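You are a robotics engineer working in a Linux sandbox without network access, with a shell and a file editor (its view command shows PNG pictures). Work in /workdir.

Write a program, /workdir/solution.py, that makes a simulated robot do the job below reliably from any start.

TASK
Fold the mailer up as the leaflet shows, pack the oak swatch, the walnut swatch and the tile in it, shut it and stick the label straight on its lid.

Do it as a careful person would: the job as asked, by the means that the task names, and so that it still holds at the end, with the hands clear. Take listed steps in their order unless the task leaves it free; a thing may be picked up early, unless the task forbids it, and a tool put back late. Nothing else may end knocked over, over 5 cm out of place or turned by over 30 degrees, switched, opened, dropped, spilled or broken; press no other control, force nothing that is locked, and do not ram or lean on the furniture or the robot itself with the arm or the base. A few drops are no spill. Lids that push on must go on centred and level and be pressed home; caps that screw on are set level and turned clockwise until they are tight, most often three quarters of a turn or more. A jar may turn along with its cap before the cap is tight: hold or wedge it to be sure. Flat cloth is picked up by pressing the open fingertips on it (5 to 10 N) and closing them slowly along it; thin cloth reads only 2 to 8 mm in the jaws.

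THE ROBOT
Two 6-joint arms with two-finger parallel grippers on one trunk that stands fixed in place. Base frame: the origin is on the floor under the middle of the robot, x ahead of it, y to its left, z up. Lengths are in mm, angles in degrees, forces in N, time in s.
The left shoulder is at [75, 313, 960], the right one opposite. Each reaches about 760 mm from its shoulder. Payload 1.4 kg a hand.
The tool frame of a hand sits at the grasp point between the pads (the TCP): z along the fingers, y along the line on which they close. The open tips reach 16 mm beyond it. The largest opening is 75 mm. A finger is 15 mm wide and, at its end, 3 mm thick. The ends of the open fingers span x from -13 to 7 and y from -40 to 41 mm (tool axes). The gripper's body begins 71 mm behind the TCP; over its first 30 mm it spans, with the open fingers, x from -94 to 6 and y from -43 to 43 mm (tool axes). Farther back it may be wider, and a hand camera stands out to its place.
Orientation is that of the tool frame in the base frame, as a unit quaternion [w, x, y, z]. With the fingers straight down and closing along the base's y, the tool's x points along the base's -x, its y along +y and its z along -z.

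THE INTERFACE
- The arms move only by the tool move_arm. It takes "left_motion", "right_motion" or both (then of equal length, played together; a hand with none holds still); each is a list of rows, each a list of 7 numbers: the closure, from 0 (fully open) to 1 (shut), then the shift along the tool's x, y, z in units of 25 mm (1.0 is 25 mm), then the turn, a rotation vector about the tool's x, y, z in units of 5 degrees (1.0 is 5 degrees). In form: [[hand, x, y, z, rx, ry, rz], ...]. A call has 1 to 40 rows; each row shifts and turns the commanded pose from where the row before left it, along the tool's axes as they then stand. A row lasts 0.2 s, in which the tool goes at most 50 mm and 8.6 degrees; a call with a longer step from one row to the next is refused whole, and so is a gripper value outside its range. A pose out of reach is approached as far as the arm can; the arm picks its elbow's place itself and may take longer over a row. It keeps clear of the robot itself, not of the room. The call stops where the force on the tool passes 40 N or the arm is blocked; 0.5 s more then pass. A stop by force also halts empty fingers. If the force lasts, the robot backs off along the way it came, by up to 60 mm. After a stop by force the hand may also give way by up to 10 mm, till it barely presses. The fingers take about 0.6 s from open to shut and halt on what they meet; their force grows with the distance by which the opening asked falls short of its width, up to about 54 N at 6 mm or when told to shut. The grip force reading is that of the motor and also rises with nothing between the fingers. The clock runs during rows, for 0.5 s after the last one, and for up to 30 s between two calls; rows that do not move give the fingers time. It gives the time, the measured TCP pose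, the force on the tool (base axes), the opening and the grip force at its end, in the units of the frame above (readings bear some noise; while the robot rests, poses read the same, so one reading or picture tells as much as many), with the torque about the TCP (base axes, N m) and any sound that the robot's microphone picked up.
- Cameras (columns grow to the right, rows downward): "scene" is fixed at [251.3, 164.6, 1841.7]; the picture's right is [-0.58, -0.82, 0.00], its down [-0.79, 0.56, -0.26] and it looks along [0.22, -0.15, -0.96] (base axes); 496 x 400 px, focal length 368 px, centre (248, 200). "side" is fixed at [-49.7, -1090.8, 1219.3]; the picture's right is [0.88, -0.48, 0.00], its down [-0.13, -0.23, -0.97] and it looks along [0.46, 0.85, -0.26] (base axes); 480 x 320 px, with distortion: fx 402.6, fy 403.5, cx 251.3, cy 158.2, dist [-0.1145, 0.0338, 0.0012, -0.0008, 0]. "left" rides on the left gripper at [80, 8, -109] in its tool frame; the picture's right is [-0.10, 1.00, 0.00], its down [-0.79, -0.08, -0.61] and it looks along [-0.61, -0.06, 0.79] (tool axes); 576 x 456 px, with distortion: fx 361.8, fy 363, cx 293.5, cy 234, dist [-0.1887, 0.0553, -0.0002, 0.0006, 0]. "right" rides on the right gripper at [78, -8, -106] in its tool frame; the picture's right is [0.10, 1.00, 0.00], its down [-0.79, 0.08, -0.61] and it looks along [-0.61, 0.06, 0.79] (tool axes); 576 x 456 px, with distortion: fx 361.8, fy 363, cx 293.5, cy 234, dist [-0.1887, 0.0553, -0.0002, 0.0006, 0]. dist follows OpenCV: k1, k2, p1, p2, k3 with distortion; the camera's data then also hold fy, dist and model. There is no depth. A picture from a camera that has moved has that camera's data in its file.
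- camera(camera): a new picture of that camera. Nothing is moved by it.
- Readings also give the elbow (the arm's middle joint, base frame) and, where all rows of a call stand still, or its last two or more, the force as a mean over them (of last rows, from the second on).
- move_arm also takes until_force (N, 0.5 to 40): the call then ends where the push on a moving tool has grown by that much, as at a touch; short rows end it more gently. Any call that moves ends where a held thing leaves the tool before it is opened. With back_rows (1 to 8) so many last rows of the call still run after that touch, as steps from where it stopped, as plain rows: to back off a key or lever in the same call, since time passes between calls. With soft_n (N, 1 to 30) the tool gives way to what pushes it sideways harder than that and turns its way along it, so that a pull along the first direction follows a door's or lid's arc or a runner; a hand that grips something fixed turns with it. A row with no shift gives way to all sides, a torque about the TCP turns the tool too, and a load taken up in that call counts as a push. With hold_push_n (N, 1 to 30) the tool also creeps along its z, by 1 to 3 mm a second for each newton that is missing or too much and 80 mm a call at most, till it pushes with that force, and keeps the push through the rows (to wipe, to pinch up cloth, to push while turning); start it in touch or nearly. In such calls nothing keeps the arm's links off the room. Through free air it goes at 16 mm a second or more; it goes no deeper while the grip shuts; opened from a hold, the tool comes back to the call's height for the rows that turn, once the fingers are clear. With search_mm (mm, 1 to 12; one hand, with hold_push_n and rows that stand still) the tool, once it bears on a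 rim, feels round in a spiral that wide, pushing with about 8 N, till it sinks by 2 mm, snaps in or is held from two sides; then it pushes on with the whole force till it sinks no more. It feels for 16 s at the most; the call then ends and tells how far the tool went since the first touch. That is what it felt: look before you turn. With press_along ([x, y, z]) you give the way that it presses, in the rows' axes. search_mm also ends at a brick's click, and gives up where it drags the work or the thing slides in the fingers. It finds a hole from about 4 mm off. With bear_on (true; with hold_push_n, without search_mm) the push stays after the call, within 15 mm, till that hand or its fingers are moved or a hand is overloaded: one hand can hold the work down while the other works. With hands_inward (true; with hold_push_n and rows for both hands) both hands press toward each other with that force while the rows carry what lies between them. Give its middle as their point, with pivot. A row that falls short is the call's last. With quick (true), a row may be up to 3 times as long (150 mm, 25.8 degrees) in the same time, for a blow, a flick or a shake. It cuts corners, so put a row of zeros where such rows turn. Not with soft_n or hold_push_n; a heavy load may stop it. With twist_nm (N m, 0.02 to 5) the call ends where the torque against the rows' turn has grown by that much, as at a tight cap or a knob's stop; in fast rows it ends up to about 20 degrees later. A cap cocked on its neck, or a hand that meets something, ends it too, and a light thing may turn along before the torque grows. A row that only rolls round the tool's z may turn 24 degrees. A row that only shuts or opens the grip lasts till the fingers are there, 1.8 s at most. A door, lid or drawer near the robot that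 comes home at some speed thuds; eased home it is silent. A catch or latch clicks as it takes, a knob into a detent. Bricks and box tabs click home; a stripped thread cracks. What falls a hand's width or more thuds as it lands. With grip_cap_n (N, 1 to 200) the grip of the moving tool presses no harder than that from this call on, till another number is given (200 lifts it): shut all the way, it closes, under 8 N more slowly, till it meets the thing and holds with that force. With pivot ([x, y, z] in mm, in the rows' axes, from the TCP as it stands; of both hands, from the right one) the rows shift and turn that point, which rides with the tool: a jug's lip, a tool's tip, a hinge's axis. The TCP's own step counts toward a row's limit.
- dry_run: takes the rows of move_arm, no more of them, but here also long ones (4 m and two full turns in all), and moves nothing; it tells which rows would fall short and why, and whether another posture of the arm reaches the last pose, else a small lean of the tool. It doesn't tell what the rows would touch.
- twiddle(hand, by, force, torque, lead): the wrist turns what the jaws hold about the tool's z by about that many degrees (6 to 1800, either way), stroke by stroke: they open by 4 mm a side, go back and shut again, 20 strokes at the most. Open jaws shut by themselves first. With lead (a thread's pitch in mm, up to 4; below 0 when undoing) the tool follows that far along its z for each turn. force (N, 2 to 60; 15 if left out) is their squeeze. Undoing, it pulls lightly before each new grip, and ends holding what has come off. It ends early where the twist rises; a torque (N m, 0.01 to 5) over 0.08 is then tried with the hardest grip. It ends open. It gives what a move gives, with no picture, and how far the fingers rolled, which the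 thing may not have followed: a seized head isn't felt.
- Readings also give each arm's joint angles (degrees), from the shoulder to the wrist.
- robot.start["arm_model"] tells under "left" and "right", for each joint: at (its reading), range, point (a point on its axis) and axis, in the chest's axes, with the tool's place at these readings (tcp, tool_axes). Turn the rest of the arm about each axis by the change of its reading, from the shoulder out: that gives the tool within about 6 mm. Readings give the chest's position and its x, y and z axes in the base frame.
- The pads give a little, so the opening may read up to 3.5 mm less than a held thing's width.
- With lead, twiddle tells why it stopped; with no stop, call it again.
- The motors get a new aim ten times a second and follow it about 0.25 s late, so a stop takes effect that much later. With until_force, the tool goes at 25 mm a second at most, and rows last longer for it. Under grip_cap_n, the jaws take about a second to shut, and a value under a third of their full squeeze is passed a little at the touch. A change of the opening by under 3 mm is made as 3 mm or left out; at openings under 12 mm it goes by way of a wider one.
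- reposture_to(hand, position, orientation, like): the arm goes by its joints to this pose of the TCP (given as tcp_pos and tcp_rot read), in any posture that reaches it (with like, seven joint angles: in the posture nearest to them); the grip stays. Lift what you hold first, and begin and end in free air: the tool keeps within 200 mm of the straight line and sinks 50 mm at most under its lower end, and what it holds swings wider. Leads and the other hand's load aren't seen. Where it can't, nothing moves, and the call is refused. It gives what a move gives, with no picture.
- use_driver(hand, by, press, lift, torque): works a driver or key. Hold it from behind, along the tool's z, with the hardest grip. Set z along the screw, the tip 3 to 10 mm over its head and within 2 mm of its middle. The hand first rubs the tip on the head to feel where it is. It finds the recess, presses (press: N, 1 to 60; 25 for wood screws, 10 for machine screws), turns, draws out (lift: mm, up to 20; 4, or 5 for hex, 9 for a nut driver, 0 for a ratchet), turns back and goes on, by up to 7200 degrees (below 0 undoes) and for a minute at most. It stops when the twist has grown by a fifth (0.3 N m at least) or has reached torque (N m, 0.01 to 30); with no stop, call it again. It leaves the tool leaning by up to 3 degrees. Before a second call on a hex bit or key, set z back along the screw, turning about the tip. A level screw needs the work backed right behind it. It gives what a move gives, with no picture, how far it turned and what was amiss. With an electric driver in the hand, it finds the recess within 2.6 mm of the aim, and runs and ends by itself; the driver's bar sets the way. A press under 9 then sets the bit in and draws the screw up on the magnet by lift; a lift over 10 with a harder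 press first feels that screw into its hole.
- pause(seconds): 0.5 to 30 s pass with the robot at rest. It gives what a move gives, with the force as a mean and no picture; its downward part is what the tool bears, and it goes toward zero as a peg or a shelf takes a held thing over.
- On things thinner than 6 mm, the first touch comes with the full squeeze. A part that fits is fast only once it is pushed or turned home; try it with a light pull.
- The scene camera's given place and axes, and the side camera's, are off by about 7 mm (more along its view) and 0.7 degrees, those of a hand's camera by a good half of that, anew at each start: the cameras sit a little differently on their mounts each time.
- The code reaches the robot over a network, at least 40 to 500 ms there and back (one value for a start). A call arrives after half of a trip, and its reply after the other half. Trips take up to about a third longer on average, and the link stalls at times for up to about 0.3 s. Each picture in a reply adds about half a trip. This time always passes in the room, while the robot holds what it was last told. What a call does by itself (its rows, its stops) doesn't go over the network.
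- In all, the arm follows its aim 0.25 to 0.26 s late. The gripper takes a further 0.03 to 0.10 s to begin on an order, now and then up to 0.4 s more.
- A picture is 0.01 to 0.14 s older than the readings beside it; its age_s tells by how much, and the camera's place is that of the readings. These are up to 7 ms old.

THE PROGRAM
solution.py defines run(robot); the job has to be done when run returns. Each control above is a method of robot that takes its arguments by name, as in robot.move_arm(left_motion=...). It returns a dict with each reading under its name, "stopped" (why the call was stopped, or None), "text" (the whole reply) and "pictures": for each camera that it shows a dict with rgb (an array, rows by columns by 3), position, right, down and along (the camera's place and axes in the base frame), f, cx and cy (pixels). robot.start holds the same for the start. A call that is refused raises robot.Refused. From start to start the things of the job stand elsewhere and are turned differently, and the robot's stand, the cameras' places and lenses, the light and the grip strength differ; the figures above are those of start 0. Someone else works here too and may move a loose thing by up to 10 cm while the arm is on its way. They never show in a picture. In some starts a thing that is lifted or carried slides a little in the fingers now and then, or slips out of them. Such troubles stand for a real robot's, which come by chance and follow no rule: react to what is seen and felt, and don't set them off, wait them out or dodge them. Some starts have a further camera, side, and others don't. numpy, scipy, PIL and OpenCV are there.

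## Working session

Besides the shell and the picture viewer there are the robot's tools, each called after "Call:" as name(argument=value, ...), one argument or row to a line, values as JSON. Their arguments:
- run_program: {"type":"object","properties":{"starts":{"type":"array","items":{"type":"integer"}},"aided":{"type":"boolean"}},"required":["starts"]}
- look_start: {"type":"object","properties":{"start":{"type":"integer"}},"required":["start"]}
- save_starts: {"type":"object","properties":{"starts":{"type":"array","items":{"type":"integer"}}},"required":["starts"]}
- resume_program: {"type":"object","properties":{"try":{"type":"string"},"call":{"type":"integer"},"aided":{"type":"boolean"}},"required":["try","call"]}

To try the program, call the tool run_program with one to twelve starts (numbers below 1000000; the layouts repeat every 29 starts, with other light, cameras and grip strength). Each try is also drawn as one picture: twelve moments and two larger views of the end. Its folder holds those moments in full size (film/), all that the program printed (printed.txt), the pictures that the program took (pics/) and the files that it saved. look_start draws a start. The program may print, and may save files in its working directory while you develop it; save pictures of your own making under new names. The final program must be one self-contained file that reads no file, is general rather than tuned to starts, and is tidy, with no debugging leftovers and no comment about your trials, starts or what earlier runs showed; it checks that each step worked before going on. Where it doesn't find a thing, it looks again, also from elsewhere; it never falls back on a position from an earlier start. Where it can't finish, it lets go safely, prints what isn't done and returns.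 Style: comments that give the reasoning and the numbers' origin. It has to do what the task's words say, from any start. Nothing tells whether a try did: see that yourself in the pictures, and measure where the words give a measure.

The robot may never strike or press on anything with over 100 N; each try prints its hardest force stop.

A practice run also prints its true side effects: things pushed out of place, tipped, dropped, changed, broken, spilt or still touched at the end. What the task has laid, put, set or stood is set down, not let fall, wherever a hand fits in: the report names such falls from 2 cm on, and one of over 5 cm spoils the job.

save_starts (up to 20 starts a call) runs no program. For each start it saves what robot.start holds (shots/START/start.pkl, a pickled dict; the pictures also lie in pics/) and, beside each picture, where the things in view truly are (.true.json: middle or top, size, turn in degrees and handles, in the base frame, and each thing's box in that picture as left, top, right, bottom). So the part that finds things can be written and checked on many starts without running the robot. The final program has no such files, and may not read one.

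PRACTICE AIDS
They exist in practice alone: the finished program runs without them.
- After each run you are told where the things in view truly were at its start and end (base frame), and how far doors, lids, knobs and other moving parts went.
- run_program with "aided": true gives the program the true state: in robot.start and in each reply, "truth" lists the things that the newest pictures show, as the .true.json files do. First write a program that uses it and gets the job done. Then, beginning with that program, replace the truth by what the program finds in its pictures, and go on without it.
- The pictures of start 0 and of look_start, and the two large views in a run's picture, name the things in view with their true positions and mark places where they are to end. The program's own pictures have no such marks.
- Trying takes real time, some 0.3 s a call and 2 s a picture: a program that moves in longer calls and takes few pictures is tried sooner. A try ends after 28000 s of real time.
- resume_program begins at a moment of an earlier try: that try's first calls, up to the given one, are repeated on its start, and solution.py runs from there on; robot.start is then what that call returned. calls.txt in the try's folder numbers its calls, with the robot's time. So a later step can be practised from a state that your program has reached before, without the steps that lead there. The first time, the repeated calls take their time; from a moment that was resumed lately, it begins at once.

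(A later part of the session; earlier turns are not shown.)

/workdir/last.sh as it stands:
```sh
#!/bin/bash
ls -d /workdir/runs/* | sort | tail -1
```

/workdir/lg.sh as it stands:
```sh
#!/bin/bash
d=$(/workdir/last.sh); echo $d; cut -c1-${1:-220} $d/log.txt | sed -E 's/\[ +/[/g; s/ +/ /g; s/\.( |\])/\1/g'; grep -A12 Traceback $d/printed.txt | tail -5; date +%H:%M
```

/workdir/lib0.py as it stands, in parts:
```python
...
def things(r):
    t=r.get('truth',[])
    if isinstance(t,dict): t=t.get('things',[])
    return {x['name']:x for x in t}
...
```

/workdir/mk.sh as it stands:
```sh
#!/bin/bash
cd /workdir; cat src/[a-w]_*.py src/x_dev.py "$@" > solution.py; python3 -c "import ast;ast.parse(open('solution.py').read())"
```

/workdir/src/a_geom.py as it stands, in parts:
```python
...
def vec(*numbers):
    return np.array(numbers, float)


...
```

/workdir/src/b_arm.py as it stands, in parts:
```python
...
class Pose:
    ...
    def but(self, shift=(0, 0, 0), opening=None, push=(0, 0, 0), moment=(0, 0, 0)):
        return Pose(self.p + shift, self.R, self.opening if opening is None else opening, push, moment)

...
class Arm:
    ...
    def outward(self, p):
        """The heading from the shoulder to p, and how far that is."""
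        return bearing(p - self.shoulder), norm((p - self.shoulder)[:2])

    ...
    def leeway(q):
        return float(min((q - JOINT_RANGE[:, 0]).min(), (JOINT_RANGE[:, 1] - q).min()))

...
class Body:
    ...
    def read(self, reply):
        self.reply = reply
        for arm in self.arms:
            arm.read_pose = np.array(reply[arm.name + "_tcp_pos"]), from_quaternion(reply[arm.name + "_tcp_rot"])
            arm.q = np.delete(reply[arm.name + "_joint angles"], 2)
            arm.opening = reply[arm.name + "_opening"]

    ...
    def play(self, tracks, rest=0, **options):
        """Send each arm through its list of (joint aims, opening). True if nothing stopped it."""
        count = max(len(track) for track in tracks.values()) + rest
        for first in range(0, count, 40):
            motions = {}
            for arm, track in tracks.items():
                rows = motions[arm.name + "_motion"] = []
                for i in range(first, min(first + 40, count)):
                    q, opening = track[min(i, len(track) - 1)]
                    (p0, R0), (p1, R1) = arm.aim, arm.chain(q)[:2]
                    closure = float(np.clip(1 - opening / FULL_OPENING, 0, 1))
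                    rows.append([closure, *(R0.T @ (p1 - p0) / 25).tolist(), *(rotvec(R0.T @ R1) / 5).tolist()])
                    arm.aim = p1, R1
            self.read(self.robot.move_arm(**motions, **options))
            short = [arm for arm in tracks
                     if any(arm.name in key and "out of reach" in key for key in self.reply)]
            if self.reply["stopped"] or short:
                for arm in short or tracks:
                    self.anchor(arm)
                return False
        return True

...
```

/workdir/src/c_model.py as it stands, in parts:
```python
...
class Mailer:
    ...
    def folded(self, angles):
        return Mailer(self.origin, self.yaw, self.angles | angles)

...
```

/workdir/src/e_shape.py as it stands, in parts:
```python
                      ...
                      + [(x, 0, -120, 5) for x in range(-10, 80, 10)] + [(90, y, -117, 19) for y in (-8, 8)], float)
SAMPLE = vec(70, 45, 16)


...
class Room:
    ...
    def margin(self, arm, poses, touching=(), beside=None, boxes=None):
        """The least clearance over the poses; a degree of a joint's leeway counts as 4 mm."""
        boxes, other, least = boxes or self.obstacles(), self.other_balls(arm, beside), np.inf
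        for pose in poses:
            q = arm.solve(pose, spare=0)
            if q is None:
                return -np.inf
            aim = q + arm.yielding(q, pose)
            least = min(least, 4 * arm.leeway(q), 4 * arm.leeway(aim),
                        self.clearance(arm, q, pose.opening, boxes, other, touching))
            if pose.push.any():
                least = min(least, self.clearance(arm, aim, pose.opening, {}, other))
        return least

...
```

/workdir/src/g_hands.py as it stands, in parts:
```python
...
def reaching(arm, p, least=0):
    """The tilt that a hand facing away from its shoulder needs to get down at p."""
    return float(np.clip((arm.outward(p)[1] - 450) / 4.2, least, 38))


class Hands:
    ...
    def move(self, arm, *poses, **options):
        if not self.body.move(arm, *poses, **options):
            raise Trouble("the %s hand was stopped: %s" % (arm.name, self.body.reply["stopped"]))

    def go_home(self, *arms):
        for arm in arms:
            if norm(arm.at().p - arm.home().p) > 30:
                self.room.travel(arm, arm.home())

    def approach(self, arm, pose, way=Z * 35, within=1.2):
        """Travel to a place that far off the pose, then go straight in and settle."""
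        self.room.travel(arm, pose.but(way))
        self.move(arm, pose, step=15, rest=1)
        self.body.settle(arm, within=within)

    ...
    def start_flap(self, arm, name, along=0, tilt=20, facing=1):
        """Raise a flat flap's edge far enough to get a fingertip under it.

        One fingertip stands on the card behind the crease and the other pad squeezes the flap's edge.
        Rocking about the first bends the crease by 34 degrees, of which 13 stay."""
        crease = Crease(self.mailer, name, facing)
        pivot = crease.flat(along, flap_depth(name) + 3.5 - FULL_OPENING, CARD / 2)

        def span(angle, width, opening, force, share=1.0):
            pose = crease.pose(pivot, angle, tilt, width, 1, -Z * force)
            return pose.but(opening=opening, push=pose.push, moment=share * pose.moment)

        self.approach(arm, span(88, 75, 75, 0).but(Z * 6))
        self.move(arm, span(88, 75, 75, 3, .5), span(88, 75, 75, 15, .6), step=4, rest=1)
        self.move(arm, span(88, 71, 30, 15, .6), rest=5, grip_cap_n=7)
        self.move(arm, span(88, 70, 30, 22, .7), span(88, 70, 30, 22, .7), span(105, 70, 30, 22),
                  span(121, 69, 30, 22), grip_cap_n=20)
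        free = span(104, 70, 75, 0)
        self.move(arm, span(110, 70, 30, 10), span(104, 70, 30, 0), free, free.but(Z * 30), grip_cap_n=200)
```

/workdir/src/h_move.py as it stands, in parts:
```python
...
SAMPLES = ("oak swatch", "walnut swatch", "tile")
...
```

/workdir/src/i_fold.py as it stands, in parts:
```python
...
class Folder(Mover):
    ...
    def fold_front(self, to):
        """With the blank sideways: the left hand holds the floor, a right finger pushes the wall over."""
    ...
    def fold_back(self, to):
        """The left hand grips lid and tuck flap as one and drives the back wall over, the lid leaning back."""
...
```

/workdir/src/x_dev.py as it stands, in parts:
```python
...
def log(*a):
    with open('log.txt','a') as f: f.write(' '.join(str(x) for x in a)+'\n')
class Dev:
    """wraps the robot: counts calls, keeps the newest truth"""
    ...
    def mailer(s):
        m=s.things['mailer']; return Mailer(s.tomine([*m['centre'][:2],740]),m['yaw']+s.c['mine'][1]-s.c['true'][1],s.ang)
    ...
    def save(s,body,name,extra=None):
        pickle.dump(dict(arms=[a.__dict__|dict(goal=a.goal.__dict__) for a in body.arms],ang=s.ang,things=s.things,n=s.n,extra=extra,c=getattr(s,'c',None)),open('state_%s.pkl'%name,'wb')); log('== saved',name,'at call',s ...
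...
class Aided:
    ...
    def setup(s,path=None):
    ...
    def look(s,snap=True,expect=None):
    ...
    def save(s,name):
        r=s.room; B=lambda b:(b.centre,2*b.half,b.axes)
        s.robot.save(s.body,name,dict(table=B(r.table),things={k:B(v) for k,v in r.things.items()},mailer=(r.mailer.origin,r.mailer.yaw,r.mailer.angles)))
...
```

```bash
cd /workdir && ./lg.sh 170
```

```text
/workdir/runs/032_start0
look | 438 -3 741 y-88 t0
look | 438 -3 741 y-88 t0
#5 approach l [-192 209 13] e[-2 1 5] F[-0 6 -1] o66 | 438 -3 741 y-88 t0
#9 settled l [-192 209 8] e[-2 0 0] F[-1 -9 1] o66 | 438 -3 741 y-88 t0
#10 take_sample l [-189 209 11] e[0 -0 3] F[0 -2 0] o44 | 438 -3 741 y-88 t0
#11 take_sample l [-189 209 11] e[0 0 3] F[-0 -1 -0] o44 | 438 -3 741 y-88 t0
#12 park l [-343 165 36] e[2 1 0] F[-0 5 -1] o44 | 438 -3 741 y-88 t0
#13 set_down l [-343 167 21] e[2 4 8] F[-0 0 1] o44 | 438 -3 741 y-88 t0
#17 settled l [-346 163 11] e[-1 -1 -2] F[1 1 -1] o44 | 438 -3 741 y-88 t0
#18 set_down l [-346 163 11] e[-1 -1 3] F[0 -0 4] o44 | 438 -3 741 y-88 t0
#19 set_down l [-345 165 12] e[-0 2 4] F[-0 -2 0] o60 | 438 -3 741 y-88 t0
#20 park l [-346 165 36] e[-0 2 0] F[-1 7 -3] o60 | 438 -3 741 y-88 t0
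look | 438 -3 741 y-88 t0
#23 approach l [-301 19 9] e[-0 0 2] F[-0 -1 1] o66 | 438 -3 741 y-88 t0
#24 settled l [-301 19 7] e[-0 0 1] F[-0 1 1] o66 | 438 -3 741 y-88 t0
#25 take_sample l [-300 19 5] e[0 1 -1] F[0 1 -1] o45 | 438 -3 741 y-88 t0
#26 take_sample l [-300 19 5] e[0 1 -1] F[-1 1 1] o44 | 438 -3 741 y-88 t0
#27 park l [-419 87 28] e[3 -3 -7] F[1 -4 -0] o44 | 438 -3 741 y-88 t0
#28 set_down l [-420 88 9] e[2 -3 -4] F[-0 1 0] o44 | 438 -3 741 y-88 t0
#32 settled l [-423 90 12] e[-1 -0 -0] F[0 1 -2] o44 | 438 -3 741 y-88 t0
#33 set_down l [-423 87 7] e[-1 -3 1] F[1 0 1] o44 | 438 -3 741 y-88 t0
#34 set_down l [-424 91 9] e[-2 1 2] F[1 -0 -1] o60 | 438 -3 741 y-88 t0
#35 park l [-423 93 39] e[-1 3 4] F[2 -4 -1] o60 | 438 -3 741 y-88 t0
look | 438 -3 741 y-88 t0
== saved parked at call 36 t 50.3
#39 press l [-119 29 11] e[1 -0 3] F[0 0 1] o0 r [147 -23 12] e[-1 0 3] F[0 -1 0] o0 | 438 -3 741 y-88 t0
#40 settled l [-120 29 8] e[0 -1 -0] F[-0 -2 -1] o0 r [149 -22 10] e[0 1 1] F[0 -0 1] o0 | 438 -3 741 y-88 t0
#41 press l [-118 29 5] e[2 -1 2] F[-2 -5 16] o0 r [149 -23 3] e[1 0 0] F[0 2 17] o0 | 438 -3 741 y-88 t0
#42 slide_once l [-129 -31 5] e[3 19 2] F[0 10 16] o0 r [133 43 4] e[6 -7 1] F[3 -9 14] o0 Rt=1 | 438 11 741 y-64 t0
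#44 settled l [-129 -46 4] e[3 3 2] F[2 9 16] o0 r [126 52 4] e[-1 2 1] F[3 -5 16] o0 Rt=1 Lt=1 | 435 13 741 y-60 t0
#45 lift_off l [-130 -49 42] e[-1 -2 -2] F[-2 -4 -0] o0 r [128 51 40] e[1 -1 -4] F[1 -2 -2] o0 Rt=1 Lt=1 | 435 14 742 y-60 t0
look Rt=1 Lt=1 | 435 14 742 y-60 t0
#49 press l [-89 90 11] e[1 1 3] F[-1 -1 1] o0 r [91 -89 10] e[1 1 2] F[0 -0 -0] o0 Rt=1 Lt=1 | 435 14 742 y-60 t0
#50 settled l [-91 89 7] e[-0 -1 -1] F[-2 -1 0] o0 r [91 -89 10] e[1 1 2] F[-1 0 1] o0 Rt=1 Lt=1 | 435 14 742 y-60 t0
#51 press l [-90 90 5] e[1 -0 3] F[0 0 17] o0 r [90 -90 4] e[0 1 1] F[1 1 16] o0 Rt=1 Lt=1 | 435 14 741 y-60 t0
#52 slide_once l [-138 28 4] e[4 7 2] F[6 8 16] o0 r [112 -21 4] e[5 15 2] F[-2 -7 13] o0 | 431 30 741 y-28 t0
#54 settled l [-140 25 4] e[2 4 1] F[4 7 17] o0 r [111 -20 5] e[4 16 2] F[-1 2 11] o0 | 430 31 741 y-28 t0
#55 lift_off l [-141 26 40] e[-1 1 -4] F[-1 -1 -1] o0 r [109 -23 40] e[-1 -2 -5] F[-1 -8 -0] o0 | 430 31 742 y-27 t0
look | 430 31 742 y-27 t0
#59 press l [9 182 14] e[3 -0 4] F[-1 -1 1] o0 r [31 -90 12] e[1 0 3] F[-1 -0 1] o0 | 430 31 742 y-27 t0
#60 settled l [6 182 7] e[-0 -0 -2] F[-1 0 -0] o0 r [30 -90 9] e[1 1 1] F[0 -1 1] o0 | 430 31 742 y-27 t0
#61 press l [5 182 5] e[-2 -0 2] F[-0 0 17] o0 r [30 -91 4] e[0 -1 2] F[-1 -2 16] o0 | 430 31 741 y-27 t0
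#62 slide_once l [-75 166 5] e[24 10 1] F[10 4 17] o0 r [45 -73 4] e[-1 -1 2] F[-6 -5 15] o0 | 424 41 742 y-13 t0
!! #63 stopped stopped in row 2 (left hand): the force on the tool passed its limit at 40 N (the readings are from after the stop); the commanded pose is now the measured
#63 settled l [-69 169 4] e[0 0 0] F[2 0 0] o0 r [37 -81 9] e[-9 -9 6] F[1 2 0] o0 | 423 42 742 y-12 t0
#64 lift_off l [-83 165 36] e[-14 -4 -8] F[0 0 -0] o0 r [14 -104 89] e[-23 -23 40] F[-0 -1 -1] o0 | 423 42 742 y-12 t0
look | 423 42 742 y-12 t0
#68 press l [16 178 5] e[-13 -2 -3] F[-1 -0 -0] o0 r [-33 -109 60] e[-33 -18 52] F[-0 0 0] o0 | 423 42 742 y-12 t0
#70 settled l [29 180 6] e[-0 -0 -2] F[-4 -1 -0] o0 r [-16 -99 22] e[-15 -8 14] F[-3 -2 2] o0 | 423 42 742 y-12 t0
#71 press l [30 179 5] e[0 -1 2] F[2 -1 15] o0 r [-20 -106 4] e[-20 -16 2] F[-3 -2 10] o0 | 423 42 742 y-12 t0
#72 slide_once l [-14 168 5] e[10 -5 2] F[8 1 16] o0 r [-6 -125 5] e[-12 -27 2] F[-2 5 10] o0 | 409 33 742 y-3 t0
#74 settled l [-26 169 4] e[-2 -4 2] F[6 -1 16] o0 r [-6 -125 4] e[-11 -28 2] F[-6 1 13] o0 | 405 32 742 y-1 t0
#75 lift_off l [-41 166 39] e[-15 -3 -6] F[5 0 -2] o0 r [-34 -143 91] e[-28 -18 47] F[-1 -1 -1] o0 | 401 33 742 y-1 t0
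look | 401 33 742 y-1 t0
== saved sideways at call 77 t 110.8
#79 approach r [-29 -97 60] e[-36 -12 51] F[1 0 2] o75 | 401 33 742 y-1 t0
#83 settled r [9 -84 8] e[2 1 -2] F[-0 -0 -0] o75 | 401 33 742 y-1 t0
#84 start_flap r [6 -88 4] e[-1 -3 1] F[2 3 15] o74 | 401 33 741 y-1 t0
#85 start_flap r [4 -87 4] e[-3 -4 1] F[4 2 14] o56 | 400 25 741 y-1 t0
#86 start_flap r [1 -87 15] e[-6 -11 -7] F[-0 -2 30] o49 F=33 | 400 25 741 y-1 t0
!! #87 stopped stopped in row 4 (right hand): the held thing left the tool; the commanded pose is now the measured one
#87 start_flap r [4 -92 14] e[0 0 0] F[1 2 -0] o30 F=8 | 401 25 742 y-1 t0
  File "solution.py", line 1003, in start_flap
    self.move(arm, span(110, 70, 30, 10), span(104, 70, 30, 0), free, free.but(Z * 30), grip_cap_n=200)
    ~~~~~~~~~^^^^^^^^^^^^^^^^^^^^^^^^^^^^^^^^^^^^^^^^^^^^^^^^^^^^^^^^^^^^^^^^^^^^^^^^^^^^^^^^^^^^^^^^^^
  File "solution.py", line 955, in move
    raise Trouble("the %s hand was stopped: %s" % (arm.name, self.body.reply["stopped"]))
00:36
```

```bash
cd /workdir && python3 - <<'E'
s=open('src/b_arm.py').read()
s=s.replace("for arm in short or tracks:","for arm in self.arms if self.reply[\"stopped\"] else short:")
open('src/b_arm.py','w').write(s)
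s=open('src/e_shape.py').read()
s=s.replace("least = min(least, 4 * arm.leeway(q), 4 * arm.leeway(aim),","least = min(least, 4 * arm.leeway(q), 4 * arm.leeway(aim), min(q[2], aim[2]) - ELBOW_BENT,")
s=s.replace("SAMPLE = vec(70, 45, 16)","SAMPLE = vec(70, 45, 16)\nELBOW_BENT = 28     # a straighter arm reads small torques as large forces, and is stopped")
open('src/e_shape.py','w').write(s)
s=open('src/g_hands.py').read()
s=s.replace("(arm.outward(p)[1] - 450) / 4.2","(arm.outward(p)[1] - 420) / 4.4")
i=s.index("        self.approach(arm, span(88")
s=s[:i]+'''        self.approach(arm, span(88, 75, 75, 0).but(Z * 6))
        self.move(arm, span(88, 75, 75, 3, .5), span(88, 75, 75, 20, .7), step=4, rest=1)
        free = span(128, 68, 75, 0)
        self.body.move(arm, span(88, 73, 50, 20, .7), span(88, 71, 50, 21, .7), span(88, 70, 50, 22, .7),
                       span(105, 69, 50, 22), span(128, 68, 50, 22), span(128.5, 68, 50, 20), span(128, 68, 75, 18),
                       free, grip_cap_n=14)
        self.move(arm, free.but(Z * 30), grip_cap_n=200)
'''
open('src/g_hands.py','w').write(s)
E
cat > e20.py <<'E'
class J(Aided,Folder): pass
def run(robot):
    j=J(Dev(robot)); j.setup(); L,R=j.body.arms; room=j.room
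    j.go_home(L,R); j.look()
    for k in SAMPLES: del room.things[k]
    for arm,name,facing,t,tilt in((R,'right inner',1,0,20),(L,'left inner',1,0,20),(L,'front',1,-45,25)):
        j.start_flap(arm,name,t,tilt,facing); j.look(); j.go_home(arm)
E
./mk.sh e20.py && python3 mock.py 0
```

```text
!! leeway 1.4 left
#18 start_flap l [-39. -72.  26.] e[0. 0. 0.] F[-1.  0. -1.] o75  | 438 -3 741 y-88 t0
!! leeway 1.4 left
#18 start_flap l [-39. -72.  26.] e[0. 0. 0.] F[-1.  0. -1.] o75  | 438 -3 741 y-88 t0
  File "/workdir/solution.py", line 1347, in run
    j.start_flap(arm,name,t,tilt,facing); j.look(); j.go_home(arm)
  File "/workdir/solution.py", line 1004, in start_flap
    self.move(arm, free.but(Z * 30), grip_cap_n=200)
  File "/workdir/solution.py", line 955, in move
    if not self.body.move(arm, *poses, **options):
  File "/workdir/solution.py", line 304, in move
    return self.play({arm: self.track(arm, poses, step)}, rest, **options)
  File "/workdir/solution.py", line 281, in track
    raise Trouble("the %s hand can't reach %s" % (arm.name, np.round(pose.p)))
<run_path>.Trouble: the left hand can't reach [372.  28. 785.]
```

Call:
run_program(
  starts=[29,14,22],
  aided=true,
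)

```text
start 29: the program crashed; ended at 49 s after 28 calls; force stops 0; side effects: fs box is still touched; picture: runs/033_start29/film.png
truly, at the start (base frame, mm): mailer middle [438.0, -3.0, 741.0], turned -88.0 degrees; oak swatch middle [640.0, 194.0, 748.0], turned 129.0 degrees; mailer inside top [442.0, -2.0, 743.0], turned -88.0 degrees; walnut swatch middle [683.0, 360.0, 748.0], turned 10.0 degrees; tile middle [446.0, 298.0, 748.0], turned 61.0 degrees; label middle [642.0, -330.0, 815.0], turned -105.0 degrees; mailer front wall middle [350.0, -5.0, 741.0], turned to -0.0 degrees (shut 90.0, open 0.0); mailer right front ear middle [355.0, -120.0, 741.0], turned to -0.0 degrees (shut 90.0, open 0.0); mailer left front ear middle [348.0, 110.0, 741.0], turned to -0.0 degrees (shut 90.0, open 0.0); mailer left inner wall middle [432.0, 192.0, 741.0], turned to 0.0 degrees (shut 90.0, open 0.0); mailer left wall top middle [433.0, 157.0, 741.0], turned to 0.0 degrees (shut 90.0, open 0.0); mailer left outer wall middle [434.0, 122.0, 741.0], turned to -0.0 degrees (shut 90.0, open 0.0); mailer right outer wall middle [442.0, -127.0, 741.0], turned to -0.0 degrees (shut 90.0, open 0.0); mailer right wall top middle [443.0, -162.0, 741.0], turned to 0.0 degrees (shut 90.0, open 0.0); mailer right inner wall middle [444.0, -197.0, 741.0], turned to 0.0 degrees (shut 90.0, open 0.0); mailer left back ear middle [521.0, 115.0, 741.0], turned to 0.0 degrees (shut 90.0, open 0.0)
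truly, at the end (base frame, mm): mailer middle [438.0, -2.0, 741.0], turned -88.0 degrees; oak swatch middle [640.0, 194.0, 748.0], turned 129.0 degrees; mailer inside top [442.0, -2.0, 743.0], turned -88.0 degrees; walnut swatch middle [683.0, 360.0, 748.0], turned 10.0 degrees; tile middle [446.0, 298.0, 748.0], turned 61.0 degrees; label middle [642.0, -330.0, 815.0], turned -105.0 degrees; mailer front wall middle [350.0, -4.0, 741.0], turned to 0.1 degrees (shut 90.0, open 0.0); mailer left front ear middle [348.0, 111.0, 742.0], turned to 0.0 degrees (shut 90.0, open 0.0); mailer left outer wall middle [434.0, 123.0, 742.0], turned to 0.2 degrees (shut 90.0, open 0.0); mailer left wall top middle [433.0, 158.0, 742.0], turned to 1.0 degrees (shut 90.0, open 0.0); mailer right front ear middle [354.0, -119.0, 742.0], turned to 0.0 degrees (shut 90.0, open 0.0); mailer left inner wall middle [432.0, 192.0, 749.0], turned to 11.1 degrees (shut 90.0, open 0.0); mailer back wall middle [526.0, 1.0, 742.0], turned to -0.0 degrees (shut 90.0, open 0.0); mailer left back ear middle [521.0, 116.0, 742.0], turned to 0.0 degrees (shut 90.0, open 0.0); mailer right outer wall middle [441.0, -127.0, 742.0], turned to 0.3 degrees (shut 90.0, open 0.0); mailer right wall top middle [442.0, -162.0, 742.0], turned to 0.6 degrees (shut 90.0, open 0.0)
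truly, parts that move: mailer front wall turns from 90 (shut) to 0 (open) degrees: -0 at the start, -0 to 0.1 on the way, 0.1 at the end; mailer right front ear turns from 90 (shut) to 0 (open) degrees: -0 at the start, -0 to -0 on the way, 0 at the end; mailer left front ear turns from 90 (shut) to 0 (open) degrees: -0 at the start, -0 to -0 on the way, 0 at the end; mailer left inner wall turns from 90 (shut) to 0 (open) degrees: 0 at the start, 0 to 11.1 on the way, 11.1 at the end; mailer left wall top turns from 90 (shut) to 0 (open) degrees: 0 at the start, 0 to 1 on the way, 1 at the end; mailer left outer wall turns from 90 (shut) to 0 (open) degrees: -0 at the start, -0.1 to 0.2 on the way, 0.2 at the end; mailer right outer wall turns from 90 (shut) to 0 (open) degrees: -0 at the start, -0.1 to 0.3 on the way, 0.3 at the end; mailer right wall top turns from 90 (shut) to 0 (open) degrees: 0 at the start, 0 to 0.7 on the way, 0.6 at the end
Traceback (most recent call last):
  File "solution.py", line 1347, in run
    j.start_flap(arm,name,t,tilt,facing); j.look(); j.go_home(arm)
    ~~~~~~~~~~~~^^^^^^^^^^^^^^^^^^^^^^^^
  File "solution.py", line 1001, in start_flap
    self.body.move(arm, span(88, 73, 50, 20, .7), span(88, 71, 50, 21, .7), span(88, 70, 50, 22, .7),
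    ~~~~~~~~~~~~~~^^^^^^^^^^^^^^^^^^^^^^^^^^^^^^^^^^^^^^^^^^^^^^^^^^^^^^^^^^^^^^^^^^^^^^^^^^^^^^^^^^^
  File "solution.py", line 304, in move
    return self.play({arm: self.track(arm, poses, step)}, rest, **options)
                           ~~~~~~~~~~^^^^^^^^^^^^^^^^^^
  File "solution.py", line 281, in track
    raise Trouble("the %s hand can't reach %s" % (arm.name, np.round(pose.p)))
<run_path>.Trouble: the left hand can't reach [372.  29. 773.]

start 14: the program ran to its end; ended at 52 s after 32 calls; force stops 0; side effects: none; picture: runs/033_start14/film.png
truly, at the start (base frame, mm): mailer middle [390.0, 67.0, 741.0], turned -92.0 degrees; oak swatch middle [427.0, 479.0, 748.0], turned 147.0 degrees; mailer inside top [394.0, 67.0, 743.0], turned -92.0 degrees; walnut swatch middle [499.0, 364.0, 748.0], turned -135.0 degrees; tile middle [622.0, 300.0, 748.0], turned 101.0 degrees; label middle [560.0, -291.0, 815.0], turned -89.0 degrees; mailer right front ear middle [298.0, -44.0, 741.0], turned to -0.0 degrees (shut 90.0, open 0.0); mailer front wall middle [302.0, 71.0, 741.0], turned to -0.0 degrees (shut 90.0, open 0.0); mailer right outer wall middle [385.0, -58.0, 741.0], turned to -0.0 degrees (shut 90.0, open 0.0); mailer right wall top middle [383.0, -93.0, 741.0], turned to 0.0 degrees (shut 90.0, open 0.0); mailer right inner wall middle [382.0, -127.0, 741.0], turned to 0.0 degrees (shut 90.0, open 0.0); mailer left front ear middle [308.0, 185.0, 741.0], turned to -0.0 degrees (shut 90.0, open 0.0); mailer right back ear middle [472.0, -52.0, 741.0], turned to 0.0 degrees (shut 90.0, open 0.0); mailer back wall middle [478.0, 63.0, 741.0], turned to -0.0 degrees (shut 90.0, open 0.0); mailer left outer wall middle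 [395.0, 192.0, 741.0], turned to -0.0 degrees (shut 90.0, open 0.0); mailer left wall top middle [397.0, 227.0, 741.0], turned to 0.0 degrees (shut 90.0, open 0.0)
truly, at the end (base frame, mm): mailer middle [389.0, 67.0, 742.0], turned -92.0 degrees; oak swatch middle [427.0, 479.0, 748.0], turned 147.0 degrees; mailer inside top [393.0, 67.0, 743.0], turned -92.0 degrees; walnut swatch middle [499.0, 364.0, 748.0], turned -135.0 degrees; tile middle [622.0, 300.0, 748.0], turned 101.0 degrees; label middle [560.0, -291.0, 815.0], turned -89.0 degrees; mailer left inner wall middle [397.0, 261.0, 748.0], turned to 10.3 degrees (shut 90.0, open 0.0); mailer left wall top middle [395.0, 227.0, 742.0], turned to 1.0 degrees (shut 90.0, open 0.0); mailer left front ear middle [308.0, 186.0, 749.0], turned to 0.0 degrees (shut 90.0, open 0.0); mailer left outer wall middle [394.0, 192.0, 742.0], turned to 0.1 degrees (shut 90.0, open 0.0); mailer right inner wall middle [381.0, -126.0, 748.0], turned to 10.6 degrees (shut 90.0, open 0.0); mailer left back ear middle [480.0, 179.0, 742.0], turned to 0.0 degrees (shut 90.0, open 0.0); mailer right wall top middle [383.0, -92.0, 742.0], turned to 0.8 degrees (shut 90.0, open 0.0); mailer front wall middle [302.0, 71.0, 750.0], turned to 15.0 degrees (shut 90.0, open 0.0); label feeder middle [608.0, -290.0, 777.0], turned -89.0 degrees; mailer right front ear middle [299.0, -44.0, 749.0], turned to 0.0 degrees (shut 90.0, open 0.0)
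truly, parts that move: mailer right front ear turns from 90 (shut) to 0 (open) degrees: -0 at the start, -0 to -0 on the way, 0 at the end; mailer front wall turns from 90 (shut) to 0 (open) degrees: -0 at the start, -0 to 15 on the way, 15 at the end; mailer right outer wall turns from 90 (shut) to 0 (open) degrees: -0 at the start, -0.1 to 0.1 on the way, 0.1 at the end; mailer right wall top turns from 90 (shut) to 0 (open) degrees: 0 at the start, 0 to 0.8 on the way, 0.8 at the end; mailer right inner wall turns from 90 (shut) to 0 (open) degrees: 0 at the start, 0 to 10.6 on the way, 10.6 at the end; mailer left front ear turns from 90 (shut) to 0 (open) degrees: -0 at the start, -0 to -0 on the way, 0 at the end; mailer right back ear turns from 90 (shut) to 0 (open) degrees: 0 at the start, 0 to 0 on the way, -0 at the end; mailer back wall turns from 90 (shut) to 0 (open) degrees: -0 at the start, -0 to -0 on the way, -0 at the end

start 22: the program ran to its end; ended at 50 s after 27 calls; force stops 0; side effects: none; picture: runs/033_start22/film.png
truly, at the start (base frame, mm): mailer middle [446.0, 17.0, 741.0], turned -92.0 degrees; oak swatch middle [395.0, 412.0, 748.0], turned 103.0 degrees; mailer inside top [450.0, 17.0, 743.0], turned -92.0 degrees; walnut swatch middle [376.0, 301.0, 748.0], turned 10.0 degrees; tile middle [484.0, 297.0, 748.0], turned 77.0 degrees; label middle [570.0, -349.0, 815.0], turned -77.0 degrees; mailer right front ear middle [356.0, -95.0, 741.0], turned to -0.0 degrees (shut 90.0, open 0.0); mailer front wall middle [359.0, 20.0, 741.0], turned to 0.0 degrees (shut 90.0, open 0.0); mailer right outer wall middle [442.0, -107.0, 741.0], turned to -0.0 degrees (shut 90.0, open 0.0); mailer left front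 ear middle [364.0, 135.0, 741.0], turned to -0.0 degrees (shut 90.0, open 0.0); mailer right wall top middle [441.0, -142.0, 741.0], turned to 0.0 degrees (shut 90.0, open 0.0); mailer right inner wall middle [440.0, -177.0, 741.0], turned to 0.0 degrees (shut 90.0, open 0.0); mailer left inner wall middle [453.0, 211.0, 741.0], turned to 0.0 degrees (shut 90.0, open 0.0); mailer left wall top middle [452.0, 177.0, 741.0], turned to 0.0 degrees (shut 90.0, open 0.0); mailer left outer wall middle [451.0, 142.0, 741.0], turned to -0.0 degrees (shut 90.0, open 0.0); mailer right back ear middle [529.0, -100.0, 741.0], turned to 0.0 degrees (shut 90.0, open 0.0)
truly, at the end (base frame, mm): mailer middle [445.0, 19.0, 742.0], turned -92.0 degrees; oak swatch middle [395.0, 412.0, 748.0], turned 103.0 degrees; mailer inside top [449.0, 19.0, 743.0], turned -92.0 degrees; walnut swatch middle [376.0, 301.0, 748.0], turned 10.0 degrees; tile middle [484.0, 297.0, 748.0], turned 77.0 degrees; label middle [570.0, -349.0, 815.0], turned -77.0 degrees; mailer left inner wall middle [452.0, 213.0, 742.0], turned to 0.2 degrees (shut 90.0, open 0.0); mailer right inner wall middle [439.0, -175.0, 747.0], turned to 8.6 degrees (shut 90.0, open 0.0); mailer left front ear middle [363.0, 137.0, 749.0], turned to 0.0 degrees (shut 90.0, open 0.0); mailer left wall top middle [451.0, 179.0, 742.0], turned to 0.3 degrees (shut 90.0, open 0.0); mailer right wall top middle [440.0, -141.0, 742.0], turned to 0.8 degrees (shut 90.0, open 0.0); mailer right front ear middle [356.0, -93.0, 749.0], turned to 0.0 degrees (shut 90.0, open 0.0); mailer left outer wall middle [449.0, 144.0, 742.0], turned to 0.1 degrees (shut 90.0, open 0.0); mailer right outer wall middle [441.0, -106.0, 742.0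], turned to 0.1 degrees (shut 90.0, open 0.0); label feeder middle [617.0, -339.0, 777.0], turned -77.0 degrees; mailer left back ear middle [536.0, 131.0, 742.0], turned to 0.0 degrees (shut 90.0, open 0.0)
truly, parts that move: mailer right front ear turns from 90 (shut) to 0 (open) degrees: -0 at the start, -0 to -0 on the way, 0 at the end; mailer front wall turns from 90 (shut) to 0 (open) degrees: 0 at the start, 0 to 14.7 on the way, 14.7 at the end; mailer right outer wall turns from 90 (shut) to 0 (open) degrees: -0 at the start, -0.1 to 0.1 on the way, 0.1 at the end; mailer left front ear turns from 90 (shut) to 0 (open) degrees: -0 at the start, -0 to -0 on the way, 0 at the end; mailer right wall top turns from 90 (shut) to 0 (open) degrees: 0 at the start, 0 to 0.9 on the way, 0.8 at the end; mailer right inner wall turns from 90 (shut) to 0 (open) degrees: 0 at the start, 0 to 8.6 on the way, 8.6 at the end; mailer left inner wall turns from 90 (shut) to 0 (open) degrees: 0 at the start, 0 to 0.2 on the way, 0.2 at the end; mailer left wall top turns from 90 (shut) to 0 (open) degrees: 0 at the start, 0 to 0.3 on the way, 0.3 at the end
```

```bash
cd /workdir && cat > lg.sh <<'E'
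#!/bin/bash
# usage: lg.sh [grep pattern] ; all starts of the last run
n=$(ls /workdir/runs | tail -1 | cut -c1-3)
for d in /workdir/runs/${n}_*; do echo "== $(basename $d)"; grep -E "${1:-.}" $d/log.txt | sed -E 's/\[ +/[/g; s/ +/ /g; s/\.( |\])/\1/g; s/-0([] ])/0\1/g' | cut -c1-${2:-190} | tail -${3:-200}; grep -A40 Traceback $d/printed.txt | tail -1; done; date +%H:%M
E
./lg.sh 'start_flap|!!'
```

```text
== 033_start14
#9 start_flap r [193 4 3] e[0 -2 0] F[1 0 21] o75 | 390 67 741 y-92 t0
#10 start_flap r [187 5 31] e[6 -2 5] F[3 -1 2] o75 Ri=11 | 390 66 742 y-92 t0
#11 start_flap r [184 7 52] e[3 1 -3] F[0 0 0] o75 Ri=11 | 390 66 742 y-92 t0
#20 start_flap l [-193 5 5] e[0 -1 1] F[1 1 22] o75 Ri=11 | 389 66 742 y-92 t0
#21 start_flap l [-187 4 31] e[-6 -3 5] F[-1 -2 2] o75 Lt=1 Ri~11 Li=10 | 389 68 742 y-92 t0
#22 start_flap l [-184 8 56] e[-3 1 0] F[1 3 -1] o75 Lt=1 Ri~11 Li=10 | 390 67 742 y-92 t0
#28 start_flap l [-39 -87 5] e[-1 -2 1] F[0 -2 24] o75 Lt=1 Ri~11 Li=10 | 390 67 741 y-92 t0
#29 start_flap l [-41 -80 32] e[-2 -8 6] F[1 3 1] o75 F=15 Lt=1 Ri~11 Li=10 | 389 67 742 y-92 t0
#30 start_flap l [-39 -74 52] e[-1 -1 -4] F[-2 -4 0] o75 F=15 Lt=1 Ri~11 Li=10 | 389 67 742 y-92 t0
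== 033_start22
#7 start_flap r [193 6 7] e[0 -1 4] F[0 0 23] o75 | 446 17 741 y-92 t0
#8 start_flap r [186 5 32] e[5 -2 6] F[-1 0 2] o75 Ri=9 | 446 17 742 y-92 t0
#9 start_flap r [182 7 51] e[1 0 -5] F[1 -2 -2] o75 Ri=9 | 446 17 742 y-92 t0
#15 start_flap l [-191 3 3] e[2 -3 -1] F[-1 1 20] o74 Ri=9 | 446 17 742 y-92 t0
#16 start_flap l [-185 2 30] e[-5 -4 4] F[2 2 1] o75 Ri=9 | 446 19 742 y-92 t0
#17 start_flap l [-185 5 53] e[-4 -2 -2] F[2 2 -2] o75 Ri=9 | 446 19 742 y-92 t0
#23 start_flap l [-39 -89 5] e[0 -4 1] F[2 -1 22] o75 Ri~9 | 446 19 741 y-92 t0
#24 start_flap l [-42 -81 32] e[-4 -9 6] F[-4 -9 4] o75 F=15 Ri~9 | 445 19 742 y-92 t0
#25 start_flap l [-39 -77 51] e[0 -5 -5] F[2 8 -2] o75 F=15 Ri~9 | 445 19 742 y-92 t0
== 033_start29
#7 start_flap r [194 4 4] e[1 -2 0] F[-1 0 22] o75 | 438 -3 742 y-88 t0
#8 start_flap r [185 5 29] e[4 -1 4] F[2 -3 3] o75 Ri=12 | 438 -4 742 y-88 t0
#9 start_flap r [184 5 50] e[4 -1 -5] F[-3 4 -2] o75 Ri=12 | 438 -4 742 y-88 t0
#17 start_flap l [-194 2 2] e[-1 -5 -2] F[0 0 20] o75 Ri=12 | 438 -4 742 y-88 t0
#18 start_flap l [-189 1 26] e[-8 -5 1] F[3 4 -1] o75 Lt=1 Ri=12 Li=11 | 438 -2 741 y-88 t0
#19 start_flap l [-183 7 55] e[-2 0 0] F[0 1 -2] o75 Lt=1 Ri=12 Li=11 | 438 -2 742 y-88 t0
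#28 start_flap l [-43 -88 2] e[-4 -3 -2] F[1 -1 22] o75 Lt=1 Ri~12 Li=11 | 438 -2 741 y-88 t0
<run_path>.Trouble: the left hand can't reach [372.  29. 773.]
00:38
```

```bash
cd /workdir && ./mk.sh e19.py && python3 mock.py 0
```

```text
#39 start_flap r [  7. -73.  25.] e[0. 0. 0.] F[1. 0. 0.] o75  | 438 -3 741 y-88 t0
#40 start_flap r [  7. -73.  55.] e[0. 0. 0.] F[1. 0. 0.] o75  | 438 -3 741 y-88 t0
  File "/workdir/solution.py", line 1355, in run
    j.start_flap(R,'front'); j.look(expect=j.mailer.folded({'front':13})); j.fold_front(150); j.go_home(R); j.look(expect=j.mailer.folded({'front':88})); j.save('front')
  File "/workdir/solution.py", line 1196, in fold_front
    self.press({self.left: bearing_on(mailer.point(0, 26, CARD), tool(mailer.yaw, 20, -35), -Z)})
  File "/workdir/solution.py", line 972, in press
    self.room.travel(arm, pose.but(Z * 35))
  File "/workdir/solution.py", line 907, in travel
    raise Trouble("no free way for the %s hand" % arm.name)
<run_path>.Trouble: no free way for the left hand
```

Call:
run_program(
  starts=[0],
  aided=true,
)

```text
start 0: the program crashed; ended at 111 s after 76 calls; force stops 0; side effects: fs box is still touched; picture: runs/034_start0/film.png
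truly, at the start (base frame, mm): mailer middle [438.0, -3.0, 741.0], turned -88.0 degrees; oak swatch middle [640.0, 194.0, 748.0], turned 129.0 degrees; mailer inside top [442.0, -2.0, 743.0], turned -88.0 degrees; walnut swatch middle [683.0, 360.0, 748.0], turned 10.0 degrees; tile middle [446.0, 298.0, 748.0], turned 61.0 degrees; label middle [642.0, -330.0, 815.0], turned -105.0 degrees; mailer front wall middle [350.0, -5.0, 741.0], turned to -0.0 degrees (shut 90.0, open 0.0); mailer right front ear middle [355.0, -120.0, 741.0], turned to -0.0 degrees (shut 90.0, open 0.0); mailer left front ear middle [348.0, 110.0, 741.0], turned to -0.0 degrees (shut 90.0, open 0.0); mailer right outer wall middle [442.0, -127.0, 741.0], turned to -0.0 degrees (shut 90.0, open 0.0); mailer right wall top middle [443.0, -162.0, 741.0], turned to 0.0 degrees (shut 90.0, open 0.0); mailer right inner wall middle [444.0, -197.0, 741.0], turned to 0.0 degrees (shut 90.0, open 0.0); mailer left outer wall middle [434.0, 122.0, 741.0], turned to -0.0 degrees (shut 90.0, open 0.0); mailer back wall middle [526.0, 0.0, 741.0], turned to -0.0 degrees (shut 90.0, open 0.0); mailer right back ear middle [528.0, -115.0, 741.0], turned to 0.0 degrees (shut 90.0, open 0.0); mailer left wall top middle [433.0, 157.0, 741.0], turned to 0.0 degrees (shut 90.0, open 0.0)
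truly, at the end (base frame, mm): mailer middle [413.0, 35.0, 741.0], turned -4.0 degrees; oak swatch middle [585.0, 346.0, 748.0], turned -175.0 degrees; mailer inside top [413.0, 39.0, 743.0], turned -4.0 degrees; walnut swatch middle [683.0, 360.0, 748.0], turned 10.0 degrees; tile middle [512.0, 419.0, 748.0], turned 13.0 degrees; label middle [642.0, -330.0, 815.0], turned -105.0 degrees; mailer front wall middle [406.0, -52.0, 741.0], turned to 0.2 degrees (shut 90.0, open 0.0); mailer left front ear middle [292.0, -42.0, 741.0], turned to 0.1 degrees (shut 90.0, open 0.0); mailer right front ear middle [521.0, -60.0, 742.0], turned to 0.3 degrees (shut 90.0, open 0.0); mailer left outer wall middle [288.0, 45.0, 741.0], turned to -0.2 degrees (shut 90.0, open 0.0); mailer right outer wall middle [537.0, 26.0, 742.0], turned to 0.0 degrees (shut 90.0, open 0.0); mailer back wall middle [419.0, 123.0, 742.0], turned to -0.0 degrees (shut 90.0, open 0.0); mailer left wall top middle [253.0, 48.0, 741.0], turned to 0.5 degrees (shut 90.0, open 0.0); mailer right wall top middle [572.0, 23.0, 742.0], turned to 0.3 degrees (shut 90.0, open 0.0); mailer left back ear middle [305.0, 131.0, 742.0], turned to 0.6 degrees (shut 90.0, open 0.0); mailer right back ear middle [534.0, 113.0, 742.0], turned to 0.3 degrees (shut 90.0, open 0.0)
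truly, parts that move: mailer front wall turns from 90 (shut) to 0 (open) degrees: -0 at the start, -0 to 0.4 on the way, 0.2 at the end; mailer right front ear turns from 90 (shut) to 0 (open) degrees: -0 at the start, -0 to 0.3 on the way, 0.3 at the end; mailer left front ear turns from 90 (shut) to 0 (open) degrees: -0 at the start, -0 to 0.2 on the way, 0.1 at the end; mailer right outer wall turns from 90 (shut) to 0 (open) degrees: -0 at the start, -0.1 to 0.1 on the way, 0 at the end; mailer right wall top turns from 90 (shut) to 0 (open) degrees: 0 at the start, 0 to 1.1 on the way, 0.3 at the end; mailer right inner wall turns from 90 (shut) to 0 (open) degrees: 0 at the start, 0 to 0 on the way, -0 at the end; mailer left outer wall turns from 90 (shut) to 0 (open) degrees: -0 at the start, -0.2 to -0 on the way, -0.2 at the end; mailer back wall turns from 90 (shut) to 0 (open) degrees: -0 at the start, -0.1 to -0 on the way, -0 at the end
Traceback (most recent call last):
  File "solution.py", line 1355, in run
    j.start_flap(R,'front'); j.look(expect=j.mailer.folded({'front':13})); j.fold_front(150); j.go_home(R); j.look(expect=j.mailer.folded({'front':88})); j.save('front')
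    ~~~~~~~~~~~~^^^^^^^^^^^
  File "solution.py", line 1001, in start_flap
    self.body.move(arm, span(88, 73, 50, 20, .7), span(88, 71, 50, 21, .7), span(88, 70, 50, 22, .7),
    ~~~~~~~~~~~~~~^^^^^^^^^^^^^^^^^^^^^^^^^^^^^^^^^^^^^^^^^^^^^^^^^^^^^^^^^^^^^^^^^^^^^^^^^^^^^^^^^^^
  File "solution.py", line 304, in move
    return self.play({arm: self.track(arm, poses, step)}, rest, **options)
                           ~~~~~~~~~~^^^^^^^^^^^^^^^^^^
  File "solution.py", line 281, in track
    raise Trouble("the %s hand can't reach %s" % (arm.name, np.round(pose.p)))
<run_path>.Trouble: the right hand can't reach [421. -44. 769.]
```

```bash
cd /workdir && ./lg.sh . 170 | sed -n '/saved parked/,$p' | grep -v ' press\| approach\|lift_off'
```

```text
== saved parked at call 31 t 44.6
#35 settled l [-117 36 10] e[0 0 1] F[1 0 0] o0 r [149 -24 9] e[0 -1 -1] F[0 2 0] o0 | 438 -3 741 y-88 t0
#37 slide_once l [-130 -27 5] e[0 15 1] F[0 8 16] o0 r [131 47 4] e[4 -3 0] F[4 -11 16] o0 Rt=1 | 438 12 741 y-63 t0
#39 settled l [-129 -46 4] e[0 -4 1] F[1 7 16] o0 r [121 64 5] e[-6 14 1] F[1 -1 13] o0 Rt=1 Lt=1 | 436 16 741 y-56 t0
look Rt=1 Lt=1 | 436 16 742 y-56 t0
#45 settled l [-85 155 11] e[0 1 1] F[0 -1 0] o0 r [62 -84 8] e[0 0 -1] F[0 0 1] o0 Rt=1 Lt~1 | 436 16 742 y-56 t0
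#47 slide_once l [-158 91 5] e[11 14 1] F[6 7 14] o0 r [86 -39 4] e[4 6 1] F[-3 -5 14] o0 Lt~1 | 433 27 742 y-29 t0
#49 settled l [-170 76 4] e[-1 -1 0] F[4 5 15] o0 r [86 -32 4] e[4 13 1] F[-2 -2 12] o0 Lt~1 | 430 30 742 y-24 t0
look Lt~1 | 430 30 742 y-24 t0
#55 settled l [6 181 9] e[-1 -1 0] F[2 -1 0] o0 r [2 -87 11] e[0 1 2] F[0 0 1] o0 Lt~1 | 430 30 742 y-24 t0
!! #57 stopped stopped in row 13 (left hand): the arm was blocked (hand on something outside); the commanded pose is now the measured one
#57 slide_once l [-60 168 4] e[0 0 0] F[1 1 0] o0 r [21 -86 5] e[0 0 0] F[1 1 0] o0 Lt~1 | 425 34 742 y-10 t0
#57 settled l [-60 168 4] e[0 0 0] F[1 1 0] o0 r [21 -86 5] e[0 0 0] F[1 1 0] o0 Lt~1 | 425 34 742 y-10 t0
look Lt~1 | 425 34 742 y-10 t0
#64 settled l [36 181 8] e[-1 0 -1] F[-2 0 0] o0 r [4 -88 8] e[1 0 -1] F[0 1 1] o0 Lt~1 | 425 34 742 y-10 t0
#66 slide_once l [7 182 5] e[22 1 2] F[6 -1 14] o0 r [1 -89 4] e[-1 -1 1] F[0 1 16] o0 Lt~1 | 418 35 742 y-7 t0
#67 settled l [-16 181 5] e[-2 0 1] F[9 0 14] o0 r [-1 -89 4] e[-2 -1 1] F[1 2 16] o0 Lt~1 | 413 35 742 y-4 t0
look Lt~1 | 413 35 742 y-4 t0
== saved sideways at call 70 t 103.0
#75 settled r [7 -85 10] e[1 0 1] F[0 0 -1] o75 | 413 35 742 y-4 t0
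#76 start_flap r [5 -87 5] e[-1 -2 2] F[0 -1 20] o75 | 413 35 741 y-4 t0
<run_path>.Trouble: the right hand can't reach [421. -44. 769.]
00:40
```

```bash
cd /workdir && cat > e21.py <<'E'
class J(Aided,Folder): pass
def run(robot):
    j=J(Dev(robot)); j.setup('034_start0/state_sideways.pkl'); L,R=j.body.arms; room=j.room
    j.go_home(R); j.start_flap(L,'front',0,25); j.go_home(L); j.look(expect=j.mailer.folded({'front':13})); j.fold_front(150); j.go_home(R,L); j.look(expect=j.mailer.folded({'front':88})); j.save('front')
    j.start_flap(L,'tuck'); j.look(expect=j.mailer.folded({'tuck':13})); j.fold_back(152); room.mailer=j.mailer.folded({'back':89,'lid':-45}); j.go_home(L,R); j.look(); j.save('back')
E
./mk.sh e21.py && python3 mock.py runs/034_start0/state_sideways.pkl
```

```text
mock ok, t=96
```

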